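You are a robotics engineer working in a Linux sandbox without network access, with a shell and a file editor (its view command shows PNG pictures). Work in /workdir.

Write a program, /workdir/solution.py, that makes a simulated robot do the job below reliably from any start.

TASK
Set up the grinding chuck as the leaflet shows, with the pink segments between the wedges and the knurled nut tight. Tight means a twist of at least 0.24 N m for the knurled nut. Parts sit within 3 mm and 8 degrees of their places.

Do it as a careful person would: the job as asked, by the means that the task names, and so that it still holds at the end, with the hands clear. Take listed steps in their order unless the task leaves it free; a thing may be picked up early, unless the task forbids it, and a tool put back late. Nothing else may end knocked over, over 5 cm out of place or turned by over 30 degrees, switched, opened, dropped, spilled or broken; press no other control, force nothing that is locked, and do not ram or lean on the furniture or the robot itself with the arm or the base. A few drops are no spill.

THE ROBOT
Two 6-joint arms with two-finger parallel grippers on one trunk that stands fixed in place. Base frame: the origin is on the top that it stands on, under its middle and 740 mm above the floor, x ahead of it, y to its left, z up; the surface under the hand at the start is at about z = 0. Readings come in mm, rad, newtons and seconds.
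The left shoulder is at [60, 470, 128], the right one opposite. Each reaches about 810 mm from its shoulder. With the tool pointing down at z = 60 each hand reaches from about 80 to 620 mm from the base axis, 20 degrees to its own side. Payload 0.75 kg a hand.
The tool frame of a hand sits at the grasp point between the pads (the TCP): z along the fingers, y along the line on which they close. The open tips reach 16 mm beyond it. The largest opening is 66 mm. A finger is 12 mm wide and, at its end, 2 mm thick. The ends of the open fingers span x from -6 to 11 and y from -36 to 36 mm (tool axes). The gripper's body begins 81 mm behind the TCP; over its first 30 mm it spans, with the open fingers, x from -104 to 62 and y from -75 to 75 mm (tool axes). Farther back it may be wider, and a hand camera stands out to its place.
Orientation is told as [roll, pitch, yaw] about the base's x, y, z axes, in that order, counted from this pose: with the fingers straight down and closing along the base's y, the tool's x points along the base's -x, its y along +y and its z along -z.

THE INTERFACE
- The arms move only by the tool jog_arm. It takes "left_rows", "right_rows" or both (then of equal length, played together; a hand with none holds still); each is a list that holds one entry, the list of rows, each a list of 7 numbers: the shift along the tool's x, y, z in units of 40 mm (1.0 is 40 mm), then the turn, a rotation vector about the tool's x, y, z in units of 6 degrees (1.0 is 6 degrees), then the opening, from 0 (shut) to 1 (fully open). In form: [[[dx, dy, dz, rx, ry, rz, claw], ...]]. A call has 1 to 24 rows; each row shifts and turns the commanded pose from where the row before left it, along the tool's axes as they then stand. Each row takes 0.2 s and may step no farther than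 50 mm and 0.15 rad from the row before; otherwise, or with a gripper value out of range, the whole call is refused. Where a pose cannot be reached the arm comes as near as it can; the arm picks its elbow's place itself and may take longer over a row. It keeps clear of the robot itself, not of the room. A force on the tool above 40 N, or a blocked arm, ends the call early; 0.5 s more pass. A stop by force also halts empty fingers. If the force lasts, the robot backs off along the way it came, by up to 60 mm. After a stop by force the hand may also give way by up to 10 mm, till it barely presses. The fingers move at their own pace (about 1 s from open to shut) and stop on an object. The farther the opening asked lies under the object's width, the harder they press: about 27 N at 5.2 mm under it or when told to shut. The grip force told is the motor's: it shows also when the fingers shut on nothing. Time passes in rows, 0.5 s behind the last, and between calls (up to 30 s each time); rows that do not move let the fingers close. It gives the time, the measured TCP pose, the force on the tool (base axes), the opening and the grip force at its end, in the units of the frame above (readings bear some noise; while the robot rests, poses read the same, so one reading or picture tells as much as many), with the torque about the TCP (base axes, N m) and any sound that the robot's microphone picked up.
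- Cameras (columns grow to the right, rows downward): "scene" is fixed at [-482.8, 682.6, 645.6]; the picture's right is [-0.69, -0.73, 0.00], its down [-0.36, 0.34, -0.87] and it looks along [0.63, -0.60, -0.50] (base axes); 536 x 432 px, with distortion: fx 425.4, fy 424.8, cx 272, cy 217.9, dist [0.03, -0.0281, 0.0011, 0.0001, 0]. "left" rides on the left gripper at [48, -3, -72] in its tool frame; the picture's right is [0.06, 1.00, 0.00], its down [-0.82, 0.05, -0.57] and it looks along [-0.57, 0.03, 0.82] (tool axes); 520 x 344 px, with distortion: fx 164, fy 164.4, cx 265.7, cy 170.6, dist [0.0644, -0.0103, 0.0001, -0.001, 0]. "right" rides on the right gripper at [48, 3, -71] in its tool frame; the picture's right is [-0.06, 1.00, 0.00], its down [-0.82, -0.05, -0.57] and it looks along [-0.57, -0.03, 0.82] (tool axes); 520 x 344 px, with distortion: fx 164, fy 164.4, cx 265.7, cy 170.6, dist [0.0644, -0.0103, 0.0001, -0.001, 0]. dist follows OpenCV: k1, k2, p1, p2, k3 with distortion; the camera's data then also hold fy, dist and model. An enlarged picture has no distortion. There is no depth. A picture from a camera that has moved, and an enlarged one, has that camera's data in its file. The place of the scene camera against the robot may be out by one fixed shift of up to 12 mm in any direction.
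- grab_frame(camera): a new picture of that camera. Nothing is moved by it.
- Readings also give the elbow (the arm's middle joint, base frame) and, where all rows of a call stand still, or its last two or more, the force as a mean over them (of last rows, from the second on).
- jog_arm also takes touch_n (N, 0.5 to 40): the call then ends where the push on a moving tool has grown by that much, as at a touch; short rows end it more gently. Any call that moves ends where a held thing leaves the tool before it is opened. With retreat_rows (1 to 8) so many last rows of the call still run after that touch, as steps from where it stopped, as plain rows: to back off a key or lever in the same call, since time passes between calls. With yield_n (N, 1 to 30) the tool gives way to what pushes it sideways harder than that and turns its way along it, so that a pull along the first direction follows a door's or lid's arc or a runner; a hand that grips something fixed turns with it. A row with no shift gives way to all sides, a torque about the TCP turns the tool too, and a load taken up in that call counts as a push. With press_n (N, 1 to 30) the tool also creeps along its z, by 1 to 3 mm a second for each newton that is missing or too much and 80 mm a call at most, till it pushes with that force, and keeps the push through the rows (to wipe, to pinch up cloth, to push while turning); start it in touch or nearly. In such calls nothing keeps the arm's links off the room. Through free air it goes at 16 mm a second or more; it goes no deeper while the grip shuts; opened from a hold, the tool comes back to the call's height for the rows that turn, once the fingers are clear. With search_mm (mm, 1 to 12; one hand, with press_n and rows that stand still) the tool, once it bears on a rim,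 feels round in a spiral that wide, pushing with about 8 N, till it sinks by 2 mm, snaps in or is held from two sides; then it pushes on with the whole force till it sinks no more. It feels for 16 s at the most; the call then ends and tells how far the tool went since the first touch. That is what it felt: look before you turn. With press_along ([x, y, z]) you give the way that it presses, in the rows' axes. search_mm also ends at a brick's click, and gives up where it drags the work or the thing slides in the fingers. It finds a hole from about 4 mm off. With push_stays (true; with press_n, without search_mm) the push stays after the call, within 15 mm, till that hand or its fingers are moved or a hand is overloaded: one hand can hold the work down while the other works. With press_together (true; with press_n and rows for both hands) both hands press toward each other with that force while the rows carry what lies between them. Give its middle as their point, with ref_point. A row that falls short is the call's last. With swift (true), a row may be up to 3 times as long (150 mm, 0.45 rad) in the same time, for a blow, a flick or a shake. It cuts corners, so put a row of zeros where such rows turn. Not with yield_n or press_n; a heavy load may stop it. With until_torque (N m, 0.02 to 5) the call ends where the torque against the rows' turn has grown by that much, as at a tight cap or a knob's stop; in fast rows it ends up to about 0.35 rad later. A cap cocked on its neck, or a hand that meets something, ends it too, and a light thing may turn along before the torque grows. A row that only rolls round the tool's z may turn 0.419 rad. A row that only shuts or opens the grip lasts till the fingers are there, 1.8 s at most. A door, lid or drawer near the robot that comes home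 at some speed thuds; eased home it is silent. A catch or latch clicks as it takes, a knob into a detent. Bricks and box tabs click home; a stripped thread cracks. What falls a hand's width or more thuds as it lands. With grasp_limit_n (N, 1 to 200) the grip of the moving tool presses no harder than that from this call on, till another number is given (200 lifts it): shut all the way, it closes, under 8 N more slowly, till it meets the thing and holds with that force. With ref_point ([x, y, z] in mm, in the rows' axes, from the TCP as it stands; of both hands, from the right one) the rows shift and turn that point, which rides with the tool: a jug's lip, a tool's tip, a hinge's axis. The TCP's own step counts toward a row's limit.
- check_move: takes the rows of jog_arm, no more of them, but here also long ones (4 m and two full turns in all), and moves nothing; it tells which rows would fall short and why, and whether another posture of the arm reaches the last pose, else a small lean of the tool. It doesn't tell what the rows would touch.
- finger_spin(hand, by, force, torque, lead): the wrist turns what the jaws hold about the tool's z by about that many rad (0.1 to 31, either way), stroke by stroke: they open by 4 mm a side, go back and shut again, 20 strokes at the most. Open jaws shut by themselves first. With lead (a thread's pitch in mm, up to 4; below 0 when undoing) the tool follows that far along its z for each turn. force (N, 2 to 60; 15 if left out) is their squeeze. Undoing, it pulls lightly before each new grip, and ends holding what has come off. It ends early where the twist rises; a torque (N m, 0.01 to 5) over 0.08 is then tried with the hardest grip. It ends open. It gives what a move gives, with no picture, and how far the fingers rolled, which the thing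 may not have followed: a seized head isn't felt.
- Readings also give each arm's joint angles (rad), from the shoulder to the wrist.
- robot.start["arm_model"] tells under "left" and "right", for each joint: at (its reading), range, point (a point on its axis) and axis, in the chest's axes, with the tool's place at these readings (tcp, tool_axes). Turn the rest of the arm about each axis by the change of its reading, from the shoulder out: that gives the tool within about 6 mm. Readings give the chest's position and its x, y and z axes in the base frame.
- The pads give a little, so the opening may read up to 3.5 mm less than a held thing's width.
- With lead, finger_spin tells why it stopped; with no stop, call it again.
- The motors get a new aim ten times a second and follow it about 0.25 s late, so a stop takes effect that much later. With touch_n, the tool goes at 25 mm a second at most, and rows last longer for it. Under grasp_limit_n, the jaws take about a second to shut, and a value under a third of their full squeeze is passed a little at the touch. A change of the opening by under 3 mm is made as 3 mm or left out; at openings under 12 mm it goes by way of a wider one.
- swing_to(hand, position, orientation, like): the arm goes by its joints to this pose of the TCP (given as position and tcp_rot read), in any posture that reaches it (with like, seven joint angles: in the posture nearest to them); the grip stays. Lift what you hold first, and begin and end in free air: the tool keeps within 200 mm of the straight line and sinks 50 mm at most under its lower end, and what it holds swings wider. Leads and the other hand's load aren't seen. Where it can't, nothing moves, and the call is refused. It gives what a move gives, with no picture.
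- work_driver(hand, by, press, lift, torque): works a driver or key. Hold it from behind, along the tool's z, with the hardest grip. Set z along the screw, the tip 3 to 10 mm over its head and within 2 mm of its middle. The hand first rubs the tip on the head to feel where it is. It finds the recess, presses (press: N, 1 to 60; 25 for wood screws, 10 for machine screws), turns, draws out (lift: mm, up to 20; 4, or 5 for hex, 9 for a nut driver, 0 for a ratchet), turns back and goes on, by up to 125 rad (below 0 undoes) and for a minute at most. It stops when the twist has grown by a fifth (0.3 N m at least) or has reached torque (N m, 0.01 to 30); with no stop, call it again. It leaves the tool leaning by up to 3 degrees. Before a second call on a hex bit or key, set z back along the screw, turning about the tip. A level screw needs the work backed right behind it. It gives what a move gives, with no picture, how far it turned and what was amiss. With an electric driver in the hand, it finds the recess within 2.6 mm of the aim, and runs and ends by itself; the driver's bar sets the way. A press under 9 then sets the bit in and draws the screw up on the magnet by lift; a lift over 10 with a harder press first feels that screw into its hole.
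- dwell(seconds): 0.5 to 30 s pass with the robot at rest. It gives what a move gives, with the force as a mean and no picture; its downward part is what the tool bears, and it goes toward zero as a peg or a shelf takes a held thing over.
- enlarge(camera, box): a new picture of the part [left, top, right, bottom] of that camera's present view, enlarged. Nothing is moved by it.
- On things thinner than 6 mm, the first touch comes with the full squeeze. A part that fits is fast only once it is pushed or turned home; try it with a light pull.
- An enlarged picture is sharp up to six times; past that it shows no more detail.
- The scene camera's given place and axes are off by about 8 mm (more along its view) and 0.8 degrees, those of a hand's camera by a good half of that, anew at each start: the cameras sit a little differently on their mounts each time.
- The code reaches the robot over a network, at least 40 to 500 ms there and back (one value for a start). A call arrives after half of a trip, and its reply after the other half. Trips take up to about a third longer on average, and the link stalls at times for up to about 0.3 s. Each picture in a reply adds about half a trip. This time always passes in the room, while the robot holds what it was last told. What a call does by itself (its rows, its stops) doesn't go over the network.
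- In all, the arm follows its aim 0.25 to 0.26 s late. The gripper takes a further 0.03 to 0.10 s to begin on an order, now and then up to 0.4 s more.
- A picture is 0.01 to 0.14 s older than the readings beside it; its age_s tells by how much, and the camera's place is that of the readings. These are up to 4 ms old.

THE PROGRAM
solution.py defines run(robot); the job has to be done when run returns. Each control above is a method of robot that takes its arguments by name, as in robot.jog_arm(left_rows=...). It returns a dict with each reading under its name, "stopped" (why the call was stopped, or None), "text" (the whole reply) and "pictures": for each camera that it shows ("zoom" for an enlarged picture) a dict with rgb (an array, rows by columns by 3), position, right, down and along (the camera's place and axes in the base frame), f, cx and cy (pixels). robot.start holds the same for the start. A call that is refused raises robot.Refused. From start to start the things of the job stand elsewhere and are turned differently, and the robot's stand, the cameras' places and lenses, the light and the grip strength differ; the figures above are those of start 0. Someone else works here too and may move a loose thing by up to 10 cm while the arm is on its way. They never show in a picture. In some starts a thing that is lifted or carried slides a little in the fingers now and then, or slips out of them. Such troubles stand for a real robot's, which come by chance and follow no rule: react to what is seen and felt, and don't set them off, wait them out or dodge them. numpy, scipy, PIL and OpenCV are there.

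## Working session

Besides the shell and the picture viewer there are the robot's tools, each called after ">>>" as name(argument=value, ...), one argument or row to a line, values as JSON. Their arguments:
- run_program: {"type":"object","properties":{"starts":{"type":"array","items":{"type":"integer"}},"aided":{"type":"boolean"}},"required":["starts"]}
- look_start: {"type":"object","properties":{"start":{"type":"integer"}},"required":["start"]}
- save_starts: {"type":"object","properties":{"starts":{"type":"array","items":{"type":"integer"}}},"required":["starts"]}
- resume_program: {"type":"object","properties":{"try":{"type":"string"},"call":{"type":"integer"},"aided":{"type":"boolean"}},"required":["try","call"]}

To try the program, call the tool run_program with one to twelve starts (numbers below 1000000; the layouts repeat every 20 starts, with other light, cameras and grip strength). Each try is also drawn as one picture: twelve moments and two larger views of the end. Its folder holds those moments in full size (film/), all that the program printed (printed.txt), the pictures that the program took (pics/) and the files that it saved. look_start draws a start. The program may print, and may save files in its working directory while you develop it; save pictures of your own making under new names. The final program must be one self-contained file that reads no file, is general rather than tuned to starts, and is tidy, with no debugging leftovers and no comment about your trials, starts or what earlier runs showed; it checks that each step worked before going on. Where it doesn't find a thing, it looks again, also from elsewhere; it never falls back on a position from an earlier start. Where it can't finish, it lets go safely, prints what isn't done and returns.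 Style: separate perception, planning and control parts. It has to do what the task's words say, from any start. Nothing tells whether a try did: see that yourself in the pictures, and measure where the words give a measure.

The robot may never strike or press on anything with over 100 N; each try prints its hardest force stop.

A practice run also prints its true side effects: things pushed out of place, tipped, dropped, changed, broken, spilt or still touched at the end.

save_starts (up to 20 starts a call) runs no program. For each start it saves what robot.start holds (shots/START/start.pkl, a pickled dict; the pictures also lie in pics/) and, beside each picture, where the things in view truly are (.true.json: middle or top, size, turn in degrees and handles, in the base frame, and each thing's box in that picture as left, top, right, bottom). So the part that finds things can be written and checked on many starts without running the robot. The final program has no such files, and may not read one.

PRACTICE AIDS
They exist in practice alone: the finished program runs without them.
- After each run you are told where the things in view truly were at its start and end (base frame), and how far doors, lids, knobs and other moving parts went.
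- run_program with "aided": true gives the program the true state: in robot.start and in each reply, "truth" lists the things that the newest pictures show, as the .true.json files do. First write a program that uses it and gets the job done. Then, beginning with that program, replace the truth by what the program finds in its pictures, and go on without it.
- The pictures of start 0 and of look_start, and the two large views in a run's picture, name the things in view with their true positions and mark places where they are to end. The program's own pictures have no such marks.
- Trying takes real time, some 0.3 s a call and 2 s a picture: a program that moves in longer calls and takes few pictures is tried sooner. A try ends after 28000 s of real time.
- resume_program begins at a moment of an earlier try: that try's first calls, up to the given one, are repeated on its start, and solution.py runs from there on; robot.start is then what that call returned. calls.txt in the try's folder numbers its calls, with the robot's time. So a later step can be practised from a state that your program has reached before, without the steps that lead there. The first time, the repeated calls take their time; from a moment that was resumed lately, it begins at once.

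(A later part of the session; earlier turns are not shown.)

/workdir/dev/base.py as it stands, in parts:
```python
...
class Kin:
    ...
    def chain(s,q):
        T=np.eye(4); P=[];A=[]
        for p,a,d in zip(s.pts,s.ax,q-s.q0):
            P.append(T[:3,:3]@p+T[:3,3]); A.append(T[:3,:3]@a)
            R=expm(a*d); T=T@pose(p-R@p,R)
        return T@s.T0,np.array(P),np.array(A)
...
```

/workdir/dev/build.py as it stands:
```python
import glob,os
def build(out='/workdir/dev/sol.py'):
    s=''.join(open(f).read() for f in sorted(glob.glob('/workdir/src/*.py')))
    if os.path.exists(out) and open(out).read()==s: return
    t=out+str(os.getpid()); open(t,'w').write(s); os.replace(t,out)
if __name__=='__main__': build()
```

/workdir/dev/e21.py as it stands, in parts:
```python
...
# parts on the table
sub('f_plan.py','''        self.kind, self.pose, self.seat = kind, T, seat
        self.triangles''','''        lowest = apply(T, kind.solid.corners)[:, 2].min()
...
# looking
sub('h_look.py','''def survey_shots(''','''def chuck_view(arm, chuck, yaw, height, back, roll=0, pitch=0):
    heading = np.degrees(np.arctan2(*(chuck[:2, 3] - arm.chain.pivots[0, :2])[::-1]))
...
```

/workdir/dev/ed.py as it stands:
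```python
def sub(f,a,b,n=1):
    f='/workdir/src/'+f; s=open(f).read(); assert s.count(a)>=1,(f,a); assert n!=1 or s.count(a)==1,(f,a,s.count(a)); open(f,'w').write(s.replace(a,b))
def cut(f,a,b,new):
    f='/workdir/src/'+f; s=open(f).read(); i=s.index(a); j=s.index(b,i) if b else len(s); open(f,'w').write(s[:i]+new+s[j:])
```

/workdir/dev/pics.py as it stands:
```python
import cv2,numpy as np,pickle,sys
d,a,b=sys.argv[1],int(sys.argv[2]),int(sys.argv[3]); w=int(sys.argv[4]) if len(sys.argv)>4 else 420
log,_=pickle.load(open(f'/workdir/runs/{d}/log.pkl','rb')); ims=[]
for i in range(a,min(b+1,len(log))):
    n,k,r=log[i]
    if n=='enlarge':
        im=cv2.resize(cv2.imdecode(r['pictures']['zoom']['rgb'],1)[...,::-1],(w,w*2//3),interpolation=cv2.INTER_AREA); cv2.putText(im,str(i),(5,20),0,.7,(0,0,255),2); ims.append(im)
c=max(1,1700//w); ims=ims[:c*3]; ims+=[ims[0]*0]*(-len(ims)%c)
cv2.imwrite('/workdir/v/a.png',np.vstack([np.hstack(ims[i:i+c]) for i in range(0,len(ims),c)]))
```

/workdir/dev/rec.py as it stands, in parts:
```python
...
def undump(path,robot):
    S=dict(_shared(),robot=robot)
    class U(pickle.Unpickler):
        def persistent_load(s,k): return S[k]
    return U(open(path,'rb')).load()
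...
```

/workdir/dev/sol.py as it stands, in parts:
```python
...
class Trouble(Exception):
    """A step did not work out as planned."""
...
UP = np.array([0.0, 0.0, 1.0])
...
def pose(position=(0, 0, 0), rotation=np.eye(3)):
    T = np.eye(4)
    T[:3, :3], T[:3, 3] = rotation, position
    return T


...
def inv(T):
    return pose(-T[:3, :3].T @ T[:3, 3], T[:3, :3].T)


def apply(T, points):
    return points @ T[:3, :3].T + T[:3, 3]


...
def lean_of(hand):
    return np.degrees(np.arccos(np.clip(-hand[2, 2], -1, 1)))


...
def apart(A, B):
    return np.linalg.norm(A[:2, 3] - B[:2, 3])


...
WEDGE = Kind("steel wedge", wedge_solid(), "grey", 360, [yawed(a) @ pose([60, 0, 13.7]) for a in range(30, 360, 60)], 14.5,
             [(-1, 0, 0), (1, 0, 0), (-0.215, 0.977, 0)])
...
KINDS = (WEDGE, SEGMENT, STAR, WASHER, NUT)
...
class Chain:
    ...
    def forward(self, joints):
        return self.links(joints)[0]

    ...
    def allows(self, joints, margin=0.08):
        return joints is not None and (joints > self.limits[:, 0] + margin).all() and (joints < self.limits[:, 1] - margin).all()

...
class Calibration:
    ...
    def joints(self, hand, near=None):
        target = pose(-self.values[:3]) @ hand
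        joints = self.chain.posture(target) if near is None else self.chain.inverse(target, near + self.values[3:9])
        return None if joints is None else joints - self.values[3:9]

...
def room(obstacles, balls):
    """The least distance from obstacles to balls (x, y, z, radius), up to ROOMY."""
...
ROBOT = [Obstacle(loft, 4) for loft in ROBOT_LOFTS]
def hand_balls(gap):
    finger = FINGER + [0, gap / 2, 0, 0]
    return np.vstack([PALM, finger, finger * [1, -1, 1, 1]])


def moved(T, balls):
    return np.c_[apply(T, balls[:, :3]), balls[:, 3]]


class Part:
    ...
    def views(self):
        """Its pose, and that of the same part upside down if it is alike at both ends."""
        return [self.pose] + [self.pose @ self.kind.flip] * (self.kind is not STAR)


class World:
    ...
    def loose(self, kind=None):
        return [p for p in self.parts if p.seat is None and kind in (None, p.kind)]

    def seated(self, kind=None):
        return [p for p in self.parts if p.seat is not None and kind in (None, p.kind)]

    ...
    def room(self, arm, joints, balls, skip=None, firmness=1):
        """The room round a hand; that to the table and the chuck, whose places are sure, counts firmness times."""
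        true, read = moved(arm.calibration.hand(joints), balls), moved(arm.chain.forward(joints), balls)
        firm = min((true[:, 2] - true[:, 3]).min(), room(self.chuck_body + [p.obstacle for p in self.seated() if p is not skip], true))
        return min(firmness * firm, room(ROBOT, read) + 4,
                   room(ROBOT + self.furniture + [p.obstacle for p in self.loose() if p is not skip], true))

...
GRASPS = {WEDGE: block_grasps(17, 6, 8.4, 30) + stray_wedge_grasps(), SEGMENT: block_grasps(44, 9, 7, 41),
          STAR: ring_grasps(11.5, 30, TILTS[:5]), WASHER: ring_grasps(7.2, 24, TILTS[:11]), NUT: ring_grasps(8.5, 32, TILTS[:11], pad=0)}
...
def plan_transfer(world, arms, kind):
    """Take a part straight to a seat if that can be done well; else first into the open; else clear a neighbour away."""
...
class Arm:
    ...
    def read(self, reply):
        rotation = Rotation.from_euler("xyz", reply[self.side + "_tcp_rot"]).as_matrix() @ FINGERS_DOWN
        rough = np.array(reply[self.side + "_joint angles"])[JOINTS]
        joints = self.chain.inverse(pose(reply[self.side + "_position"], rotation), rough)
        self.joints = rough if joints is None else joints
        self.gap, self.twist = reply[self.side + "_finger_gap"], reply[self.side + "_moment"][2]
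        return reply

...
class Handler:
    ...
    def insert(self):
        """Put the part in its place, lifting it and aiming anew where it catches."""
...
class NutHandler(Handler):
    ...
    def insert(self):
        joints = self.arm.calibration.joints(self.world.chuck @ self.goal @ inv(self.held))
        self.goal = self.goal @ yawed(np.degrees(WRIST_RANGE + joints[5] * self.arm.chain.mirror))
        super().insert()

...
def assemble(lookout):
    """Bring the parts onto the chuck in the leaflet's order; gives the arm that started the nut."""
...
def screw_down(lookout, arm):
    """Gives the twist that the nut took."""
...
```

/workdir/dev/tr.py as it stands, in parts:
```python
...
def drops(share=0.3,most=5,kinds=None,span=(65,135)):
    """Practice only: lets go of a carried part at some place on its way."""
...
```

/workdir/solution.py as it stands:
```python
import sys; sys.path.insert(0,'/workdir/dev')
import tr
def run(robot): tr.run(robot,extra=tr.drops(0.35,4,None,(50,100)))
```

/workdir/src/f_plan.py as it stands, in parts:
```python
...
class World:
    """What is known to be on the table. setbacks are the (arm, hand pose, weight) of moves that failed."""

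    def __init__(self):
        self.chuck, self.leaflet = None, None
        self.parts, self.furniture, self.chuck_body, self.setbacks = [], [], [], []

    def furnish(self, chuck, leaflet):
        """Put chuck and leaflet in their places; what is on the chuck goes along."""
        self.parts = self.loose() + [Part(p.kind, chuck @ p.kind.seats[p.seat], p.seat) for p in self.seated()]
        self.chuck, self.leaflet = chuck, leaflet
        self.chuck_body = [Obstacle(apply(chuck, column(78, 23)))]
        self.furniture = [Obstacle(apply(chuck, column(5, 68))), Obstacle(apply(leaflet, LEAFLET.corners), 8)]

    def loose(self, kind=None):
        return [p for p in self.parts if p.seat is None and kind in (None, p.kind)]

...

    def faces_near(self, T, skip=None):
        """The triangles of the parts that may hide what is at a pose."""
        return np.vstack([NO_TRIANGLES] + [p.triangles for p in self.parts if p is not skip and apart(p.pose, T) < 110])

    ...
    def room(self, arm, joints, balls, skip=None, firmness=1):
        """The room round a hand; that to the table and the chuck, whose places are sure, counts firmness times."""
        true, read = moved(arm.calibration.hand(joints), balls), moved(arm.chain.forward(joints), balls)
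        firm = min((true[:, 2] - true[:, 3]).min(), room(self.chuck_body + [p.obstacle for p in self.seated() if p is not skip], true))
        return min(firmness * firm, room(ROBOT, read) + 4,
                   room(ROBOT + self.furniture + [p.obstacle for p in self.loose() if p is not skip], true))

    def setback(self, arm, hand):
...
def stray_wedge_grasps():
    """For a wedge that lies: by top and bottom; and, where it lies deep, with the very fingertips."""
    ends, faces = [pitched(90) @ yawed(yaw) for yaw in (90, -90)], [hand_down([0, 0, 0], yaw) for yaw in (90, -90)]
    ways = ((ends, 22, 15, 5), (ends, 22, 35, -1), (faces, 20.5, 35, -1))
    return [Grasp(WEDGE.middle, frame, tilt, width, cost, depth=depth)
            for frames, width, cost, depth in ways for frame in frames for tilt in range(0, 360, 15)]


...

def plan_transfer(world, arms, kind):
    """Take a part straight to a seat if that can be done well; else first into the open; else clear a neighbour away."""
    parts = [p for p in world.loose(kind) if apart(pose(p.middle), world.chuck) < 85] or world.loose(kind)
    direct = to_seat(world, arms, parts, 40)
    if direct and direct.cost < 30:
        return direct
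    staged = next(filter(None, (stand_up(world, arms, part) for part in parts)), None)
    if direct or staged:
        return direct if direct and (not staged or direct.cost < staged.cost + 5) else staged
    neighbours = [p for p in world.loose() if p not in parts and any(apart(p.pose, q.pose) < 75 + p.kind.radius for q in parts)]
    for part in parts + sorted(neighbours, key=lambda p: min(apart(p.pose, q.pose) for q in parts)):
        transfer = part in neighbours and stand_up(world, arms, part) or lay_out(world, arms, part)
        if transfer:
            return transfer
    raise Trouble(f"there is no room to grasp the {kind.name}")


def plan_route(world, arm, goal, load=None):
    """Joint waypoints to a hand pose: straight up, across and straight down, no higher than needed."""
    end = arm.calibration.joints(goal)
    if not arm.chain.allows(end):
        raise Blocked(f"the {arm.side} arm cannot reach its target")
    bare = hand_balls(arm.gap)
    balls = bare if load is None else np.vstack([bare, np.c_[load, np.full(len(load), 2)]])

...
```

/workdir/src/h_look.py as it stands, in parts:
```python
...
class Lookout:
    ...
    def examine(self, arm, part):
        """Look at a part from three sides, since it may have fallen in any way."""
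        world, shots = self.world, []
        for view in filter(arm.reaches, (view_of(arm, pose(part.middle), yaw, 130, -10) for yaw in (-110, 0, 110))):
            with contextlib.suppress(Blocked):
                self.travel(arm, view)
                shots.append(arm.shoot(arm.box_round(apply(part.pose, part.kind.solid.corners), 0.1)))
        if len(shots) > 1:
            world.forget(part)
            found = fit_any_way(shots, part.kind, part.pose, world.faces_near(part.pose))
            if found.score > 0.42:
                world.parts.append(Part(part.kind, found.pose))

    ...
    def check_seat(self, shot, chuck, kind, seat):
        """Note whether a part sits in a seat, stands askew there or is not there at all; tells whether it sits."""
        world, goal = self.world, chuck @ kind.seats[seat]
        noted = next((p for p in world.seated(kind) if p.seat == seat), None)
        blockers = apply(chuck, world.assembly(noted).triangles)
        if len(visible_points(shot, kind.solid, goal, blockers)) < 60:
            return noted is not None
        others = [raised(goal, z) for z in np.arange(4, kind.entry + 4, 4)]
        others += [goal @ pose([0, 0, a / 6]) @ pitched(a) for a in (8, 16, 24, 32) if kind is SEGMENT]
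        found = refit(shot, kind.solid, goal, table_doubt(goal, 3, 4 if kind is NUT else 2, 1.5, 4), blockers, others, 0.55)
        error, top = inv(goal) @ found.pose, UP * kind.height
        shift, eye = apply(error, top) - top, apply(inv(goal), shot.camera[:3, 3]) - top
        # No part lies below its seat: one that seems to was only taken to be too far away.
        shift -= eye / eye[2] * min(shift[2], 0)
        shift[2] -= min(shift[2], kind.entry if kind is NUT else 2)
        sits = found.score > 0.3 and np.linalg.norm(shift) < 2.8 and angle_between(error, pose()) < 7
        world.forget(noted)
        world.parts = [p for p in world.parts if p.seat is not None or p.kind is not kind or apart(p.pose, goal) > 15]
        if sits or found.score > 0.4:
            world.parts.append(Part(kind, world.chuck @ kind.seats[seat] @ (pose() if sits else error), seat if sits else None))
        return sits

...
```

```bash
cd /workdir/dev; cat > why.py <<'EOF'
from st import *
L=rec.undump(f'/workdir/runs/{sys.argv[1]}/state_end.pkl',None); w=L.world
p=min(w.loose(),key=lambda p:apart(p.pose,w.chuck)); print(p.kind.name,p.middle,p.pose[:3,:3].round(2).tolist()); out=[]
for arm in L.arms:
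  for T in p.views():
    for g in GRASPS[p.kind]:
        H=T@g.hand
        if lean_of(H)>68: continue
        j=arm.calibration.joints(H)
        if not arm.chain.allows(j,.2): continue
        r=[]
        for gap in(g.width+14,g.width+8,g.width):
            b=moved(H,hand_balls(gap)); r+=[min((b[:,2]-b[:,3]).min(),room(w.chuck_body,b)),room([q.obstacle for q in w.seated()],b),min(room(ROBOT+w.furniture+[q.obstacle for q in w.loose() if q is not p],b),room(ROBOT,moved(arm.chain.forward(j),hand_balls(gap)))+4)]
        out.append((min(r),arm.side,g.width,g.cost,round(lean_of(H)),np.array(r)))
for o in sorted(out,key=lambda o:-o[0])[:6]: print(*o[1:])
t=time.time()
try: x=plan_transfer(w,L.arms,p.kind); print('   plan',round(time.time()-t),x.arm.side,x.part.middle,x.seat,round(x.cost),x.grasp.width,x.grasp.cost,round(lean_of(x.start@x.grasp.hand)),round(lean_of(x.goal@x.grasp.hand)))
except Trouble as e: print('   plan',round(time.time()-t),e)
EOF
export OMP_NUM_THREADS=1; for s in 22 37 35; do timeout 200 python3 why.py 028_start$s; done; cat ../runs/02[3-8]*/trace.txt | awk '$2=="seat" && $5=="True" && $6!="hidden"{print $3,$6}' | sort -k1,1 -k2,2n | awk '{n[$1]++; if(n[$1]<=5) s[$1]=s[$1]" "$2} END{for(k in s) print k,n[k],s[k]}'; cat ../runs/02[3-8]*/trace.txt | awk '$2=="seat" && $5=="False"{printf "%s %s; ",$3,$6}'; cd ..; python3 dev/pics.py 028_start37 362 368 420; cp v/a.png v/b.png;  python3 dev/pics.py 028_start22 229 240 420; python3 -c "
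import cv2,numpy as np
cv2.imwrite('v/c.png',np.vstack([cv2.imread('v/b.png')[:280],cv2.imread('v/a.png')[:280]]))"
```

```text
steel wedge [135.8 -44.2  30.1] [[-0.72, -0.59, -0.37], [0.68, -0.5, -0.54], [0.14, -0.64, 0.76]]
right 20.3 10 9 [ 7.6 -0.3 10.   8.  -0.3 10.   8.5  0.1 10. ]
right 20.3 10 9 [ 7.6 -0.3 10.   8.  -0.3 10.   8.5  0.1 10. ]
left 20.3 10 9 [ 7.6 -0.3 10.   8.  -0.3 10.   8.5  0.1 10. ]
left 20.3 10 9 [ 7.6 -0.3 10.   8.  -0.3 10.   8.5  0.1 10. ]
right 20.3 10 9 [ 7.6 -0.3 10.   8.  -0.7 10.   8.5  0.1 10. ]
left 20.3 10 9 [ 7.6 -0.3 10.   8.  -0.7 10.   8.5  0.1 10. ]
   plan 20 there is no room to grasp the steel wedge
steel wedge [130.8 -48.3  28.6] [[0.25, 0.45, 0.86], [0.41, 0.75, -0.52], [-0.88, 0.48, -0.0]]
right 27 25 31 [-2.   6.9 10.  -4.5  5.1 10.  -4.2  1.5 10. ]
left 27 25 31 [-2.   6.9 10.  -4.5  5.1 10.  -4.2  1.5 10. ]
right 27 25 29 [-2.6  6.8 10.  -4.6  5.4 10.  -3.4  1.8 10. ]
right 27 25 29 [-2.6  6.8  9.6 -4.6  5.1  9.6 -3.4  1.6  9.6]
right 27 25 29 [-2.5 10.  10.  -4.6  8.  10.  -3.4  6.6 10. ]
right 27 25 29 [-2.5 10.  10.  -4.6  8.2 10.  -3.4  7.2 10. ]
   plan 18 there is no room to grasp the steel wedge
steel wedge [ 69.3 -31.3  11. ] [[-0.66, -0.75, 0.0], [0.75, -0.66, 0.0], [0.0, 0.0, 1.0]]
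right 30 14 12 [-2.3 -0.8 -2.7 -0.6  0.3 -2.5  0.9 -0.8 -2.6]
left 30 14 12 [-2.3 -0.8 -2.7 -0.6  0.3 -2.5  0.9 -0.8 -2.6]
right 30 14 24 [-2.7 -1.6 -0.4 -0.9 -1.7 -0.2  0.1 -1.5 -0.4]
left 30 14 24 [-2.7 -1.6 -0.4 -0.9 -1.7 -0.2  0.1 -1.5 -0.4]
right 30 14 24 [-3.6 -3.9  1.2 -1.9 -3.9  1.4 -1.2 -3.9  2.2]
left 30 14 24 [-3.6 -3.9  1.2 -1.9 -3.9  1.4 -1.2 -3.9  2.2]
   plan 18 there is no room to grasp the steel wedge
wedge 179  0.31 0.76 0.76 0.76 0.77
segment 472  0.44 0.47 0.53 0.53 0.54
washer 24  0.71 0.72 0.73 0.73 0.74
nut 24  0.77 0.77 0.81 0.82 0.83
clamp 25  0.49 0.5 0.5 0.51 0.54
segment 0.58; segment 0.63; wedge 0.19; wedge 0.22; segment 0.46; segment 0.22; wedge 0.23; wedge 0.28; wedge hidden; wedge hidden; wedge 0.27; wedge 0.2; wedge 0.25; wedge 0.26; wedge 0.28; wedge 0.28; wedge 0.26; wedge hidden; wedge 0.21; wedge 0.23; wedge 0.26; wedge 0.24; wedge 0.28; wedge 0.2; 
```

View /workdir/v/c.png

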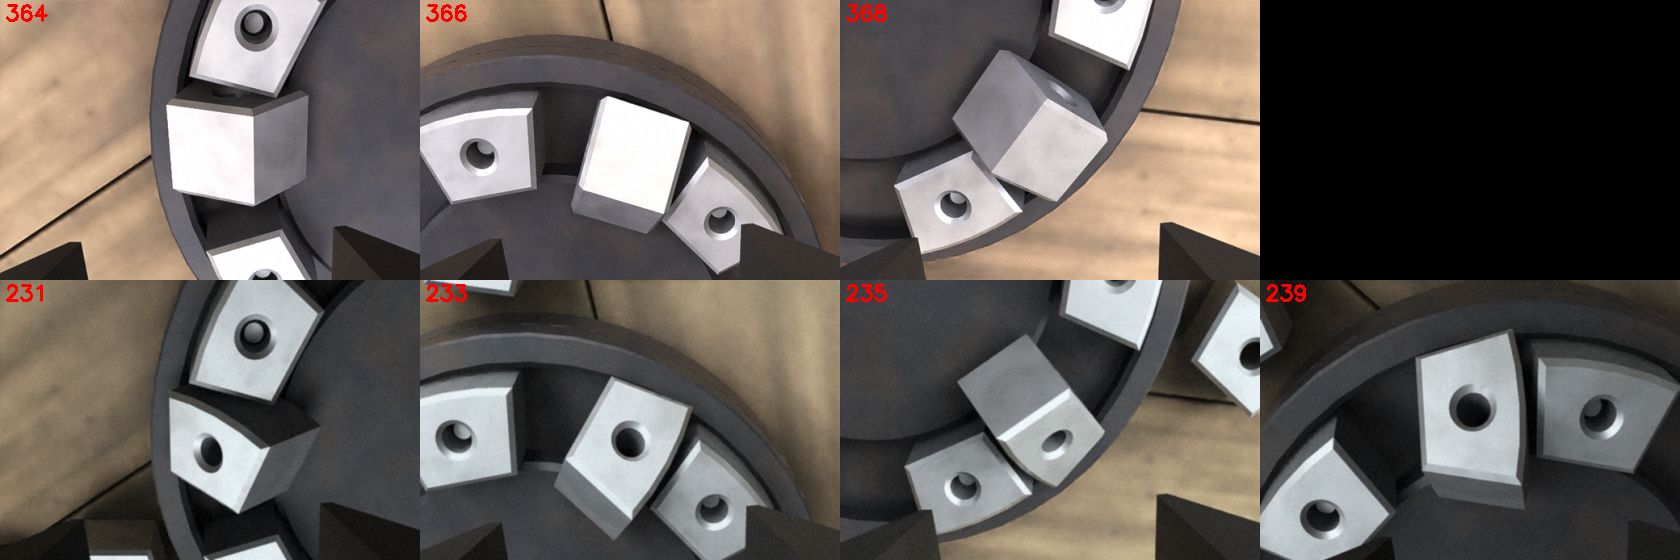

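```bash
cd /workdir; grep -B6 -A3 "seat wedge . True 0.31" runs/02[3-8]*/trace.txt | cut -c1-150; cat > /tmp/e8.py <<'EOF'
import sys; sys.path.insert(0,'/workdir/dev')
from ed import *
sub('h_look.py','sits = found.score > 0.3 and','sits = found.score > 0.38 and')
sub('h_look.py','if sits or found.score > 0.4:','if found.score > 0.38:')
sub('h_look.py','''            if found.score > 0.42:
                world.parts.append''','''            if found.score > 0.5 and not world.in_chuck(apply(found.pose, part.kind.solid.corners)):
                world.parts.append''')
sub('f_plan.py','''    def faces_near(''','''    def in_chuck(self, points):
        """Whether any of these points lies well inside the chuck's steel."""
        x, y, z = apply(inv(self.chuck), points).T
        return ((np.hypot(x, y) < 72) & (z < 8)).any()

    def faces_near(''')
sub('f_plan.py','''    ways = ((ends, 22, 15, 5), (ends, 22, 35, -1), (faces, 20.5, 35, -1))
''','''    ways = ((ends, 22, 15, 5), (ends, 22, 35, -1), (faces, 20.5, 35, -1), (ends, 22, 55, -6), (faces, 20.5, 55, -6))
''')
sub('f_plan.py','''    """What is known to be on the table. setbacks are the (arm, hand pose, weight) of moves that failed."""

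    def __init__(self):
        self.chuck, self.leaflet = None, None
''','''    """What is known to be on the table.

    setbacks are the (arm, hand pose, weight) of moves that failed; slack is how far the fingers may be planned to brush things.
    """

    def __init__(self):
        self.chuck, self.leaflet, self.slack = None, None, 0
''')
sub('f_plan.py','''        return min(firmness * firm, room(ROBOT, read) + 4,
                   room(ROBOT + self.furniture + [p.obstacle for p in self.loose() if p is not skip], true))
''','''        return min(firmness * (firm + self.slack), room(ROBOT, read) + 4,
                   room(ROBOT + self.furniture + [p.obstacle for p in self.loose() if p is not skip], true) + self.slack)
''')
sub('f_plan.py','''def plan_transfer(world, arms, kind):
    """Take a part straight to a seat if that can be done well; else first into the open; else clear a neighbour away."""
''','''def choose_transfer(world, arms, kind):
    """Take a part straight to a seat if that can be done well; else first into the open; else clear a neighbour away."""
''')
sub('f_plan.py','''            return transfer
    raise Trouble(f"there is no room to grasp the {kind.name}")
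''','''            return transfer
    return None


def plan_transfer(world, arms, kind):
    for world.slack in (0, 1.5, 3):
        transfer = choose_transfer(world, arms, kind)
        if transfer:
            return transfer
    raise Trouble(f"there is no room to grasp the {kind.name}")
''')
EOF
python3 /tmp/e8.py && python3 dev/build.py; cd dev; sed -i 's/; w=L.world$/; w=L.world; w.slack=0/' why.py; sed -i "s/print('   plan',round(time.time()-t),x.arm/print('   plan',w.slack,round(time.time()-t),x.arm/" why.py;  export OMP_NUM_THREADS=1; for s in 22 37 35; do timeout 200 python3 why.py 028_start$s | tail -1; done
```

```text
runs/028_start22/trace.txt-156  part 0.72 [-0.2  0.4 -0.5 -0.2 -0.   0.1]
runs/028_start22/trace.txt-162  held 0.76 [ 0.  -0.2  0.8  0.1 -0.2 -0.1] 20.0
runs/028_start22/trace.txt-163 DROP steel wedge [-33.4 -39.6] 95
runs/028_start22/trace.txt-165 TROUBLE in insert : dropped on purpose score 0.76
runs/028_start22/trace.txt-165  recover 0.0 True
runs/028_start22/trace.txt-170  inspect 0.59 [169.4   0.6   0.1  -0.2   0.2  -0.5]
runs/028_start22/trace.txt:170  seat wedge 1 True 0.31 257 [-2.4 -0.3  1.   0.3 -0.4 -1.1]
runs/028_start22/trace.txt-170 == steel wedge right seat 5 tilt 0 0 width 20.5 from [  85.9 -205.4   11.1] up 1.0 t 252
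runs/028_start22/trace.txt-174  part 0.74 [-0.8  0.4  0.3 -0.3  0.   0.4]
runs/028_start22/trace.txt-177 TROUBLE in see_part : the steel wedge is not where it was score 0.06
   plan 0 2 right [135.8 -44.2  30.1] 5 66 20.5 55 13 30
   plan 1.5 26 right [130.8 -48.3  28.6] None 114 22 55 1 30
   plan 3 40 right [ 69.3 -31.3  11. ] 0 33 30 14 24 24
```

```bash
cd /workdir; cat dev/rp.py; cat > /tmp/e9.py <<'EOF'
import sys; sys.path.insert(0,'/workdir/dev')
from ed import *
sub('h_look.py','''        sits = found.score > 0.38 and np''','''        there = found.score > (0.5 if kind is WEDGE else 0.38)
        sits = there and np''')
sub('h_look.py','if found.score > 0.38:','if there:')
EOF
python3 /tmp/e9.py && python3 dev/build.py; for s in 22 37 35; do tail -4 runs/028_start$s/calls.txt | cut -c1-80; ls runs/028_start$s | grep -E "exam|state" | sort -t_ -k2 -n | tail -3 | xargs; done
```

```text
"""Replay a run with the current sol; returns the lookout at the end of the log or at a call."""
import rec, sol, sys
def replay(d,upto=None):
    r=rec.Replay(f'/workdir/runs/{d}/log.pkl'); box={}
    if upto: r.log=r.log[:upto+1]
    old=sol.Lookout.__init__
    def init(s,*a): old(s,*a); box['L']=s
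    sol.Lookout.__init__=init
    try: sol.run(r)
    except (rec.Diverged,Exception) as e: print('ended',repr(e),r.i)
    sol.Lookout.__init__=old
    return box['L'],r
if __name__=='__main__':
    L,r=replay(sys.argv[1],int(sys.argv[2]) if len(sys.argv)>2 else None); rec.dump(L,f'/workdir/runs/{sys.argv[1]}/state_end.pkl')
278 522.7 s jog_arm
279 524.6 s jog_arm
280 552.6 s jog_arm
281 554.7 s jog_arm
state_235.pkl state_245.pkl state_256.pkl
368 594.9 s enlarge
369 630.4 s jog_arm
370 631.2 s jog_arm
371 633.3 s jog_arm
exam_320.pkl state_328.pkl exam_361.pkl
479 808.1 s jog_arm
480 810.0 s jog_arm
481 832.1 s jog_arm
482 834.1 s jog_arm
state_396.pkl state_420.pkl state_456.pkl
```

```bash
cd /workdir; cat > dev/resume_stub.py <<'EOF'
import sys; sys.path.insert(0,'/workdir/dev')
import tr, rec, sol, glob
def run(robot):
    def job(r):
        t=robot.start['time_s']; d=[d for d in glob.glob('/workdir/runs/BATCH_*') if f' {t:.1f} s' in open(d+'/calls.txt').read().split('\n')[-2]][0]
        L=rec.undump(d+'/state_end.pkl',r); L.world.slack=0; r.reply=robot.start
        try: print(sol.screw_down(L,sol.assemble(L)))
        except sol.Trouble as e: print('GIVING UP',e)
    tr.run(robot,job,limit=170)
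EOF
sed 's/BATCH/028/' dev/resume_stub.py > solution.py
```

```text
(no output)
```

>>> resume_program(
  try="028_start22",
  call=281,
  aided=true,
)

```text
start 22: the program ran to its end; ended at 795 s after 171 calls; force stops 0; side effects: chuck segment3 is still touched; chuck segment3 does not stay where it was left; picture: runs/029_start22/film.png
truly, at the start (base frame, mm): steel wedge middle [31.0, -162.0, 11.0], turned -7.0 degrees; grinding segment middle [27.0, 138.0, 32.0], turned 28.0 degrees; steel wedge middle [82.0, -206.0, 11.0], turned -16.0 degrees; grinding segment middle [23.0, 206.0, 32.0], turned -9.0 degrees; steel wedge middle [86.0, -261.0, 11.0], turned 3.0 degrees; grinding segment middle [48.0, 339.0, 32.0], turned -15.0 degrees; steel wedge middle [203.0, -129.0, 11.0], turned -22.0 degrees; grinding segment middle [215.0, 147.0, 32.0], turned -35.0 degrees; steel wedge middle [130.0, -230.0, 11.0], turned -33.0 degrees; grinding segment middle [161.0, 191.0, 32.0], turned -20.0 degrees; steel wedge middle [112.0, -318.0, 11.0], turned -27.0 degrees; grinding segment middle [139.0, 259.0, 32.0], turned -82.0 degrees; star clamp middle [257.0, 308.0, 8.0], turned 161.0 degrees; thick washer middle [139.0, -129.0, 4.0], turned -36.0 degrees; knurled nut middle [213.0, -241.0, 8.0], turned -69.0 degrees; leaflet middle [376.0, -49.0, 133.0], turned -87.0 degrees
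truly, at the end (base frame, mm): steel wedge middle [217.0, -30.0, 25.0], turned -29.0 degrees; grinding segment middle [27.0, 138.0, 32.0], turned 28.0 degrees; steel wedge middle [217.0, 30.0, 25.0], turned 30.0 degrees; grinding segment middle [23.0, 206.0, 32.0], turned -9.0 degrees; steel wedge middle [113.0, -30.0, 25.0], turned -150.0 degrees; grinding segment middle [48.0, 339.0, 32.0], turned -15.0 degrees; steel wedge middle [165.0, -60.0, 25.0], turned -93.0 degrees; grinding segment middle [136.0, -51.0, 75.0], turned -120.0 degrees; steel wedge middle [107.0, -184.0, 11.0], turned 176.0 degrees; grinding segment middle [161.0, 191.0, 32.0], turned -20.0 degrees; steel wedge middle [113.0, 30.0, 25.0], turned 150.0 degrees; grinding segment middle [107.0, 0.0, 46.0], turned -180.0 degrees; star clamp middle [257.0, 308.0, 8.0], turned 161.0 degrees; thick washer middle [139.0, -129.0, 4.0], turned -36.0 degrees; knurled nut middle [213.0, -241.0, 8.0], turned -69.0 degrees; chuck body middle [165.0, 0.0, 34.0], turned -90.0 degrees
Trying again: the right arm stopped in row 7 (right hand): the held thing left the tool.
cut off by harness
```

>>> resume_program(
  try="028_start37",
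  call=371,
  aided=true,
)

```text
start 37: the program ran to its end; ended at 909 s after 172 calls; force stops 0; side effects: chuck segment4 is still touched; picture: runs/030_start37/film.png
truly, at the start (base frame, mm): grinding segment middle [14.0, 82.0, 32.0], turned -10.0 degrees; steel wedge middle [189.0, -259.0, 11.0], turned -25.0 degrees; grinding segment middle [24.0, 172.0, 32.0], turned 21.0 degrees; steel wedge middle [45.0, -297.0, 11.0], turned -178.0 degrees; grinding segment middle [35.0, 254.0, 32.0], turned -25.0 degrees; steel wedge middle [220.0, -141.0, 11.0], turned -78.0 degrees; grinding segment middle [97.0, 124.0, 32.0], turned -23.0 degrees; steel wedge middle [80.0, -211.0, 11.0], turned -11.0 degrees; grinding segment middle [98.0, 200.0, 32.0], turned 3.0 degrees; steel wedge middle [33.0, -207.0, 11.0], turned -5.0 degrees; grinding segment middle [23.0, 328.0, 32.0], turned -8.0 degrees; star clamp middle [201.0, 213.0, 8.0], turned -92.0 degrees; thick washer middle [310.0, -286.0, 4.0], turned -127.0 degrees; knurled nut middle [245.0, -260.0, 8.0], turned -86.0 degrees; leaflet middle [390.0, 18.0, 133.0], turned -89.0 degrees; chuck body middle [165.0, 0.0, 34.0], turned -90.0 degrees
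truly, at the end (base frame, mm): steel wedge middle [217.0, 30.0, 25.0], turned 29.0 degrees; grinding segment middle [14.0, 82.0, 32.0], turned -10.0 degrees; steel wedge middle [113.0, 30.0, 25.0], turned 150.0 degrees; grinding segment middle [105.0, 0.0, 46.0], turned 180.0 degrees; steel wedge middle [217.0, -30.0, 25.0], turned -30.0 degrees; grinding segment middle [35.0, 254.0, 32.0], turned -25.0 degrees; steel wedge middle [114.0, -30.0, 25.0], turned -148.0 degrees; grinding segment middle [97.0, 124.0, 32.0], turned -23.0 degrees; steel wedge middle [165.0, 60.0, 25.0], turned 90.0 degrees; grinding segment middle [99.0, 200.0, 52.0], turned 3.0 degrees; steel wedge middle [165.0, -59.0, 25.0], turned -93.0 degrees; grinding segment middle [23.0, 328.0, 32.0], turned -8.0 degrees; star clamp middle [201.0, 213.0, 8.0], turned -92.0 degrees; thick washer middle [310.0, -286.0, 4.0], turned -127.0 degrees; knurled nut middle [245.0, -260.0, 8.0], turned -86.0 degrees; chuck body middle [165.0, 0.0, 34.0], turned -90.0 degrees
Trying again: there is less room round the steel wedge than it seemed.
cut off by harness
```

>>> resume_program(
  try="028_start35",
  call=482,
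  aided=true,
)

```text
start 35: the program ran to its end; ended at 1117 s after 170 calls; force stops 0; side effects: chuck segment3 is still touched; picture: runs/031_start35/film.png
truly, at the start (base frame, mm): steel wedge middle [164.0, -112.0, 11.0], turned 137.0 degrees; grinding segment middle [5.0, 159.0, 32.0], turned -8.0 degrees; steel wedge middle [67.0, -179.0, 11.0], turned 30.0 degrees; grinding segment middle [0.0, 96.0, 32.0], turned 3.0 degrees; steel wedge middle [10.0, -260.0, 11.0], turned 33.0 degrees; grinding segment middle [-9.0, 317.0, 32.0], turned 4.0 degrees; steel wedge middle [107.0, -126.0, 11.0], turned 13.0 degrees; grinding segment middle [145.0, 214.0, 32.0], turned -4.0 degrees; steel wedge middle [240.0, -193.0, 11.0], turned 27.0 degrees; grinding segment middle [138.0, 148.0, 32.0], turned 31.0 degrees; steel wedge middle [170.0, -183.0, 11.0], turned -32.0 degrees; grinding segment middle [83.0, 238.0, 32.0], turned 40.0 degrees; star clamp middle [236.0, 293.0, 8.0], turned 92.0 degrees; thick washer middle [41.0, -68.0, 4.0], turned -14.0 degrees; knurled nut middle [264.0, -290.0, 8.0], turned -62.0 degrees; leaflet middle [384.0, -20.0, 133.0], turned -92.0 degrees
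truly, at the end (base frame, mm): steel wedge middle [114.0, -30.0, 25.0], turned -150.0 degrees; grinding segment middle [135.0, -52.0, 46.0], turned -120.0 degrees; steel wedge middle [217.0, 29.0, 25.0], turned 30.0 degrees; grinding segment middle [0.0, 96.0, 32.0], turned 3.0 degrees; steel wedge middle [217.0, -30.0, 25.0], turned -30.0 degrees; grinding segment middle [-9.0, 317.0, 32.0], turned 4.0 degrees; steel wedge middle [165.0, 60.0, 25.0], turned 90.0 degrees; grinding segment middle [145.0, 214.0, 52.0], turned -4.0 degrees; steel wedge middle [113.0, 30.0, 25.0], turned 150.0 degrees; grinding segment middle [135.0, 51.0, 46.0], turned 120.0 degrees; steel wedge middle [165.0, -59.0, 25.0], turned -89.0 degrees; grinding segment middle [105.0, 1.0, 46.0], turned 180.0 degrees; star clamp middle [236.0, 293.0, 8.0], turned 92.0 degrees; thick washer middle [99.0, -180.0, 4.0], turned -14.0 degrees; knurled nut middle [264.0, -290.0, 8.0], turned -62.0 degrees; chuck body middle [165.0, 0.0, 34.0], turned -90.0 degrees
Trying again: the hand would meet the robot at the steel wedge.
cut off by harness
```

```bash
cd /workdir; rm -rf runs/*/pics; cat > solution.py <<'EOF'
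import sys; sys.path.insert(0,'/workdir/dev')
import tr, sol
def run(robot): tr.run(robot,extra=tr.drops(0.35,4,sol.KINDS[1:],(75,135)))
EOF
```

```text
(no output)
```

>>> run_program(
  starts=[40,42,44,48,51,56],
  aided=true,
)

```text
start 40: the program ran to its end; ended at 1547 s after 1049 calls; force stops 0; side effects: none; picture: runs/032_start40/film.png
truly, at the start (base frame, mm): steel wedge middle [3.0, -108.0, 11.0], turned 8.0 degrees; grinding segment middle [169.0, 212.0, 32.0], turned -5.0 degrees; steel wedge middle [0.0, -244.0, 11.0], turned 33.0 degrees; grinding segment middle [171.0, 145.0, 32.0], turned 30.0 degrees; steel wedge middle [62.0, -207.0, 11.0], turned 2.0 degrees; grinding segment middle [14.0, 334.0, 32.0], turned -24.0 degrees; steel wedge middle [138.0, -119.0, 11.0], turned -20.0 degrees; grinding segment middle [75.0, 155.0, 32.0], turned 63.0 degrees; steel wedge middle [12.0, -163.0, 11.0], turned 6.0 degrees; grinding segment middle [6.0, 172.0, 32.0], turned -8.0 degrees; steel wedge middle [52.0, -283.0, 11.0], turned -43.0 degrees; grinding segment middle [75.0, 259.0, 32.0], turned 155.0 degrees; star clamp middle [279.0, 314.0, 8.0], turned -19.0 degrees; thick washer middle [210.0, -120.0, 4.0], turned 77.0 degrees; knurled nut middle [201.0, -247.0, 8.0], turned -118.0 degrees; leaflet middle [375.0, -31.0, 133.0], turned -92.0 degrees
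truly, at the end (base frame, mm): steel wedge middle [217.0, 29.0, 25.0], turned 30.0 degrees; grinding segment middle [135.0, 50.0, 46.0], turned 120.0 degrees; steel wedge middle [165.0, 59.0, 25.0], turned 90.0 degrees; grinding segment middle [136.0, -52.0, 46.0], turned -120.0 degrees; steel wedge middle [113.0, 30.0, 25.0], turned 150.0 degrees; grinding segment middle [195.0, -53.0, 46.0], turned -60.0 degrees; steel wedge middle [217.0, -31.0, 25.0], turned -30.0 degrees; grinding segment middle [224.0, -1.0, 46.0], turned 0.0 degrees; steel wedge middle [165.0, -60.0, 25.0], turned -91.0 degrees; grinding segment middle [195.0, 50.0, 46.0], turned 60.0 degrees; steel wedge middle [113.0, -30.0, 25.0], turned -150.0 degrees; grinding segment middle [105.0, 0.0, 46.0], turned 179.0 degrees; star clamp middle [164.0, -1.0, 44.0], turned -91.0 degrees; thick washer middle [165.0, -1.0, 56.0], turned 72.0 degrees; knurled nut middle [165.0, 0.0, 67.0], turned -11.0 degrees; leaflet middle [375.0, -31.0, 133.0], turned -92.0 degrees
Trying again: dropped on purpose.
Trying again: dropped on purpose.
Trying again: dropped on purpose.
Trying again: dropped on purpose.

start 42: the program ran to its end; ended at 1462 s after 845 calls; force stops 0; side effects: none; picture: runs/032_start42/film.png
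truly, at the start (base frame, mm): steel wedge middle [31.0, -162.0, 11.0], turned -7.0 degrees; grinding segment middle [27.0, 138.0, 32.0], turned 28.0 degrees; steel wedge middle [82.0, -206.0, 11.0], turned -16.0 degrees; grinding segment middle [23.0, 206.0, 32.0], turned -9.0 degrees; steel wedge middle [86.0, -261.0, 11.0], turned 3.0 degrees; grinding segment middle [48.0, 339.0, 32.0], turned -15.0 degrees; steel wedge middle [203.0, -129.0, 11.0], turned -22.0 degrees; grinding segment middle [215.0, 147.0, 32.0], turned -35.0 degrees; steel wedge middle [130.0, -230.0, 11.0], turned -33.0 degrees; grinding segment middle [161.0, 191.0, 32.0], turned -20.0 degrees; steel wedge middle [112.0, -318.0, 11.0], turned -27.0 degrees; grinding segment middle [139.0, 259.0, 32.0], turned -82.0 degrees; star clamp middle [257.0, 308.0, 8.0], turned 161.0 degrees; thick washer middle [139.0, -129.0, 4.0], turned -36.0 degrees; knurled nut middle [213.0, -241.0, 8.0], turned -69.0 degrees; leaflet middle [376.0, -49.0, 133.0], turned -87.0 degrees
truly, at the end (base frame, mm): steel wedge middle [165.0, 59.0, 25.0], turned 90.0 degrees; grinding segment middle [225.0, -1.0, 46.0], turned 0.0 degrees; steel wedge middle [217.0, -30.0, 25.0], turned -30.0 degrees; grinding segment middle [135.0, -52.0, 46.0], turned -120.0 degrees; steel wedge middle [113.0, -30.0, 25.0], turned -149.0 degrees; grinding segment middle [134.0, 51.0, 46.0], turned 120.0 degrees; steel wedge middle [165.0, -60.0, 25.0], turned -90.0 degrees; grinding segment middle [195.0, 51.0, 46.0], turned 60.0 degrees; steel wedge middle [217.0, 29.0, 25.0], turned 30.0 degrees; grinding segment middle [195.0, -52.0, 46.0], turned -60.0 degrees; steel wedge middle [113.0, 30.0, 25.0], turned 150.0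 degrees; grinding segment middle [105.0, 0.0, 46.0], turned 180.0 degrees; star clamp middle [165.0, 0.0, 44.0], turned 150.0 degrees; knurled nut middle [165.0, 0.0, 67.0], turned 44.0 degrees; leaflet middle [377.0, -49.0, 133.0], turned -88.0 degrees; chuck body middle [165.0, 0.0, 34.0], turned -90.0 degrees
Trying again: dropped on purpose.
Trying again: dropped on purpose.
Trying again: the hand would meet the robot at the pink segment.
Trying again: dropped on purpose.

start 44: the program ran to its end; ended at 711 s after 549 calls; force stops 0; side effects: none; picture: runs/032_start44/film.png
truly, at the start (base frame, mm): steel wedge middle [165.0, -215.0, 11.0], turned 0.0 degrees; grinding segment middle [41.0, 147.0, 32.0], turned 115.0 degrees; steel wedge middle [63.0, -181.0, 11.0], turned -2.0 degrees; grinding segment middle [11.0, 257.0, 32.0], turned -3.0 degrees; steel wedge middle [-1.0, -192.0, 11.0], turned 35.0 degrees; grinding segment middle [67.0, 331.0, 10.0], turned 135.0 degrees; steel wedge middle [226.0, -190.0, 11.0], turned -21.0 degrees; grinding segment middle [164.0, 218.0, 32.0], turned -26.0 degrees; steel wedge middle [124.0, -231.0, 11.0], turned -20.0 degrees; grinding segment middle [77.0, 242.0, 32.0], turned -35.0 degrees; steel wedge middle [31.0, -291.0, 11.0], turned -129.0 degrees; grinding segment middle [138.0, 305.0, 32.0], turned -9.0 degrees; star clamp middle [245.0, 376.0, 8.0], turned -103.0 degrees; thick washer middle [133.0, 143.0, 4.0], turned 27.0 degrees; knurled nut middle [226.0, -276.0, 8.0], turned -2.0 degrees
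truly, at the end (base frame, mm): steel wedge middle [217.0, -29.0, 25.0], turned -30.0 degrees; grinding segment middle [106.0, 0.0, 46.0], turned -180.0 degrees; steel wedge middle [114.0, -30.0, 25.0], turned -150.0 degrees; grinding segment middle [136.0, 52.0, 46.0], turned 120.0 degrees; steel wedge middle [165.0, 60.0, 25.0], turned 91.0 degrees; grinding segment middle [135.0, -52.0, 46.0], turned -120.0 degrees; steel wedge middle [165.0, -59.0, 25.0], turned -90.0 degrees; grinding segment middle [195.0, -53.0, 46.0], turned -61.0 degrees; steel wedge middle [217.0, 30.0, 25.0], turned 31.0 degrees; grinding segment middle [98.0, -96.0, 10.0], turned -117.0 degrees; steel wedge middle [113.0, 30.0, 25.0], turned 151.0 degrees; grinding segment middle [195.0, 52.0, 46.0], turned 60.0 degrees; star clamp middle [245.0, 376.0, 8.0], turned -103.0 degrees; thick washer middle [133.0, 143.0, 4.0], turned 27.0 degrees; knurled nut middle [226.0, -276.0, 8.0], turned -2.0 degrees; leaflet middle [363.0, -74.0, 133.0], turned -90.0 degrees
Trying again: dropped on purpose.
Giving up: there is no room to grasp the pink segment.
Not done: 1 x pink segment not in place.
Not done: 1 x star clamp not in place.
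Not done: 1 x thick washer not in place.
Not done: 1 x knurled nut not in place.
Not done: the nut is not known to be tight; it took 0.00 N m.

start 48: the program ran to its end; ended at 1371 s after 904 calls; force stops 0; side effects: none; picture: runs/032_start48/film.png
truly, at the start (base frame, mm): steel wedge middle [38.0, -181.0, 11.0], turned 157.0 degrees; grinding segment middle [-10.0, 97.0, 32.0], turned -165.0 degrees; steel wedge middle [71.0, -249.0, 11.0], turned -9.0 degrees; grinding segment middle [146.0, 113.0, 32.0], turned -4.0 degrees; steel wedge middle [189.0, -350.0, 11.0], turned -17.0 degrees; grinding segment middle [36.0, 171.0, 32.0], turned 21.0 degrees; steel wedge middle [95.0, -178.0, 11.0], turned -15.0 degrees; grinding segment middle [64.0, 95.0, 32.0], turned -36.0 degrees; steel wedge middle [236.0, -181.0, 11.0], turned -14.0 degrees; grinding segment middle [191.0, 85.0, 32.0], turned 7.0 degrees; steel wedge middle [65.0, -315.0, 11.0], turned 26.0 degrees; grinding segment middle [136.0, 233.0, 32.0], turned 0.0 degrees; star clamp middle [228.0, 302.0, 8.0], turned -95.0 degrees; thick washer middle [129.0, -338.0, 4.0], turned -64.0 degrees; knurled nut middle [184.0, -247.0, 8.0], turned -73.0 degrees; leaflet middle [372.0, -67.0, 133.0], turned -88.0 degrees
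truly, at the end (base frame, mm): steel wedge middle [113.0, -20.0, 25.0], turned 149.0 degrees; grinding segment middle [225.0, -51.0, 46.0], turned 0.0 degrees; steel wedge middle [113.0, -80.0, 25.0], turned -150.0 degrees; grinding segment middle [135.0, 2.0, 46.0], turned 120.0 degrees; steel wedge middle [165.0, -110.0, 25.0], turned -90.0 degrees; grinding segment middle [106.0, -50.0, 46.0], turned 180.0 degrees; steel wedge middle [165.0, 10.0, 25.0], turned 91.0 degrees; grinding segment middle [195.0, -102.0, 46.0], turned -60.0 degrees; steel wedge middle [217.0, -20.0, 25.0], turned 30.0 degrees; grinding segment middle [135.0, -101.0, 46.0], turned -120.0 degrees; steel wedge middle [217.0, -80.0, 25.0], turned -30.0 degrees; grinding segment middle [195.0, 2.0, 46.0], turned 60.0 degrees; star clamp middle [165.0, -49.0, 44.0], turned -150.0 degrees; knurled nut middle [165.0, -50.0, 67.0], turned 28.0 degrees; leaflet middle [372.0, -67.0, 133.0], turned -88.0 degrees; chuck body middle [165.0, -50.0, 34.0], turned -90.0 degrees
Trying again: dropped on purpose.
Trying again: dropped on purpose.
Trying again: the pink segment is not where it was.
Trying again: dropped on purpose.

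start 51: the program ran to its end; ended at 898 s after 624 calls; force stops 0; side effects: none; picture: runs/032_start51/film.png
truly, at the start (base frame, mm): steel wedge middle [27.0, -133.0, 11.0], turned 3.0 degrees; grinding segment middle [23.0, 87.0, 32.0], turned -20.0 degrees; steel wedge middle [7.0, -245.0, 11.0], turned 142.0 degrees; grinding segment middle [176.0, 186.0, 32.0], turned -66.0 degrees; steel wedge middle [-12.0, -160.0, 11.0], turned 8.0 degrees; grinding segment middle [41.0, 343.0, 32.0], turned -24.0 degrees; steel wedge middle [77.0, -153.0, 11.0], turned 22.0 degrees; grinding segment middle [97.0, 174.0, 32.0], turned -4.0 degrees; steel wedge middle [260.0, -235.0, 11.0], turned -40.0 degrees; grinding segment middle [35.0, 174.0, 32.0], turned 5.0 degrees; steel wedge middle [99.0, -238.0, 11.0], turned 12.0 degrees; grinding segment middle [14.0, 261.0, 32.0], turned 40.0 degrees; star clamp middle [257.0, 308.0, 8.0], turned -14.0 degrees; thick washer middle [155.0, 136.0, 4.0], turned 113.0 degrees; knurled nut middle [208.0, -200.0, 8.0], turned 12.0 degrees; leaflet middle [394.0, 0.0, 133.0], turned -90.0 degrees
truly, at the end (base frame, mm): steel wedge middle [217.0, 30.0, 25.0], turned 31.0 degrees; grinding segment middle [195.0, 52.0, 46.0], turned 60.0 degrees; steel wedge middle [113.0, -30.0, 25.0], turned -150.0 degrees; grinding segment middle [106.0, 0.0, 46.0], turned 180.0 degrees; steel wedge middle [217.0, -30.0, 25.0], turned -30.0 degrees; grinding segment middle [195.0, -52.0, 46.0], turned -60.0 degrees; grinding segment middle [136.0, 53.0, 46.0], turned 120.0 degrees; steel wedge middle [165.0, 60.0, 25.0], turned 90.0 degrees; grinding segment middle [199.0, 88.0, 17.0], turned 63.0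 degrees; steel wedge middle [165.0, -60.0, 25.0], turned -90.0 degrees; grinding segment middle [136.0, -52.0, 46.0], turned -120.0 degrees; star clamp middle [257.0, 308.0, 8.0], turned -14.0 degrees; thick washer middle [155.0, 136.0, 4.0], turned 113.0 degrees; knurled nut middle [208.0, -200.0, 8.0], turned 12.0 degrees; leaflet middle [394.0, 0.0, 133.0], turned -90.0 degrees; chuck body middle [165.0, 0.0, 34.0], turned -90.0 degrees
Trying again: dropped on purpose.
Trying again: dropped on purpose.
Trying again: dropped on purpose.
Giving up: there is no room to grasp the pink segment.
Not done: 1 x pink segment not in place.
Not done: 1 x star clamp not in place.
Not done: 1 x thick washer not in place.
Not done: 1 x knurled nut not in place.
Not done: the nut is not known to be tight; it took 0.00 N m.

start 56: the program ran to its end; ended at 1261 s after 755 calls; force stops 0; side effects: none; picture: runs/032_start56/film.png
truly, at the start (base frame, mm): steel wedge middle [21.0, -192.0, 11.0], turned 19.0 degrees; grinding segment middle [136.0, 237.0, 32.0], turned 10.0 degrees; steel wedge middle [188.0, -199.0, 11.0], turned -18.0 degrees; grinding segment middle [-4.0, 159.0, 32.0], turned -40.0 degrees; steel wedge middle [86.0, -267.0, 11.0], turned 15.0 degrees; grinding segment middle [10.0, 225.0, 32.0], turned 12.0 degrees; steel wedge middle [185.0, -133.0, 11.0], turned 34.0 degrees; grinding segment middle [194.0, 199.0, 32.0], turned -112.0 degrees; steel wedge middle [119.0, -196.0, 11.0], turned 18.0 degrees; grinding segment middle [135.0, 153.0, 32.0], turned -8.0 degrees; steel wedge middle [74.0, -205.0, 11.0], turned 161.0 degrees; grinding segment middle [60.0, 311.0, 32.0], turned 21.0 degrees; star clamp middle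 [246.0, 369.0, 8.0], turned -59.0 degrees; thick washer middle [195.0, -321.0, 4.0], turned -59.0 degrees; knurled nut middle [181.0, -269.0, 8.0], turned -80.0 degrees; leaflet middle [390.0, -71.0, 133.0], turned -88.0 degrees
truly, at the end (base frame, mm): steel wedge middle [165.0, 60.0, 25.0], turned 90.0 degrees; grinding segment middle [135.0, 51.0, 46.0], turned 120.0 degrees; steel wedge middle [165.0, -60.0, 25.0], turned -90.0 degrees; grinding segment middle [195.0, -51.0, 46.0], turned -60.0 degrees; steel wedge middle [217.0, 30.0, 25.0], turned 31.0 degrees; grinding segment middle [196.0, 51.0, 46.0], turned 60.0 degrees; steel wedge middle [113.0, -30.0, 25.0], turned -150.0 degrees; grinding segment middle [106.0, -1.0, 46.0], turned 180.0 degrees; steel wedge middle [217.0, -30.0, 25.0], turned -30.0 degrees; grinding segment middle [135.0, -52.0, 46.0], turned -120.0 degrees; steel wedge middle [113.0, 30.0, 25.0], turned 150.0 degrees; grinding segment middle [225.0, -1.0, 46.0], turned 0.0 degrees; star clamp middle [165.0, 1.0, 44.0], turned -150.0 degrees; knurled nut middle [165.0, 0.0, 67.0], turned 28.0 degrees; leaflet middle [390.0, -71.0, 133.0], turned -88.0 degrees; chuck body middle [165.0, 0.0, 34.0], turned -90.0 degrees
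Trying again: dropped on purpose.
Trying again: the pink segment is not where it was.
```

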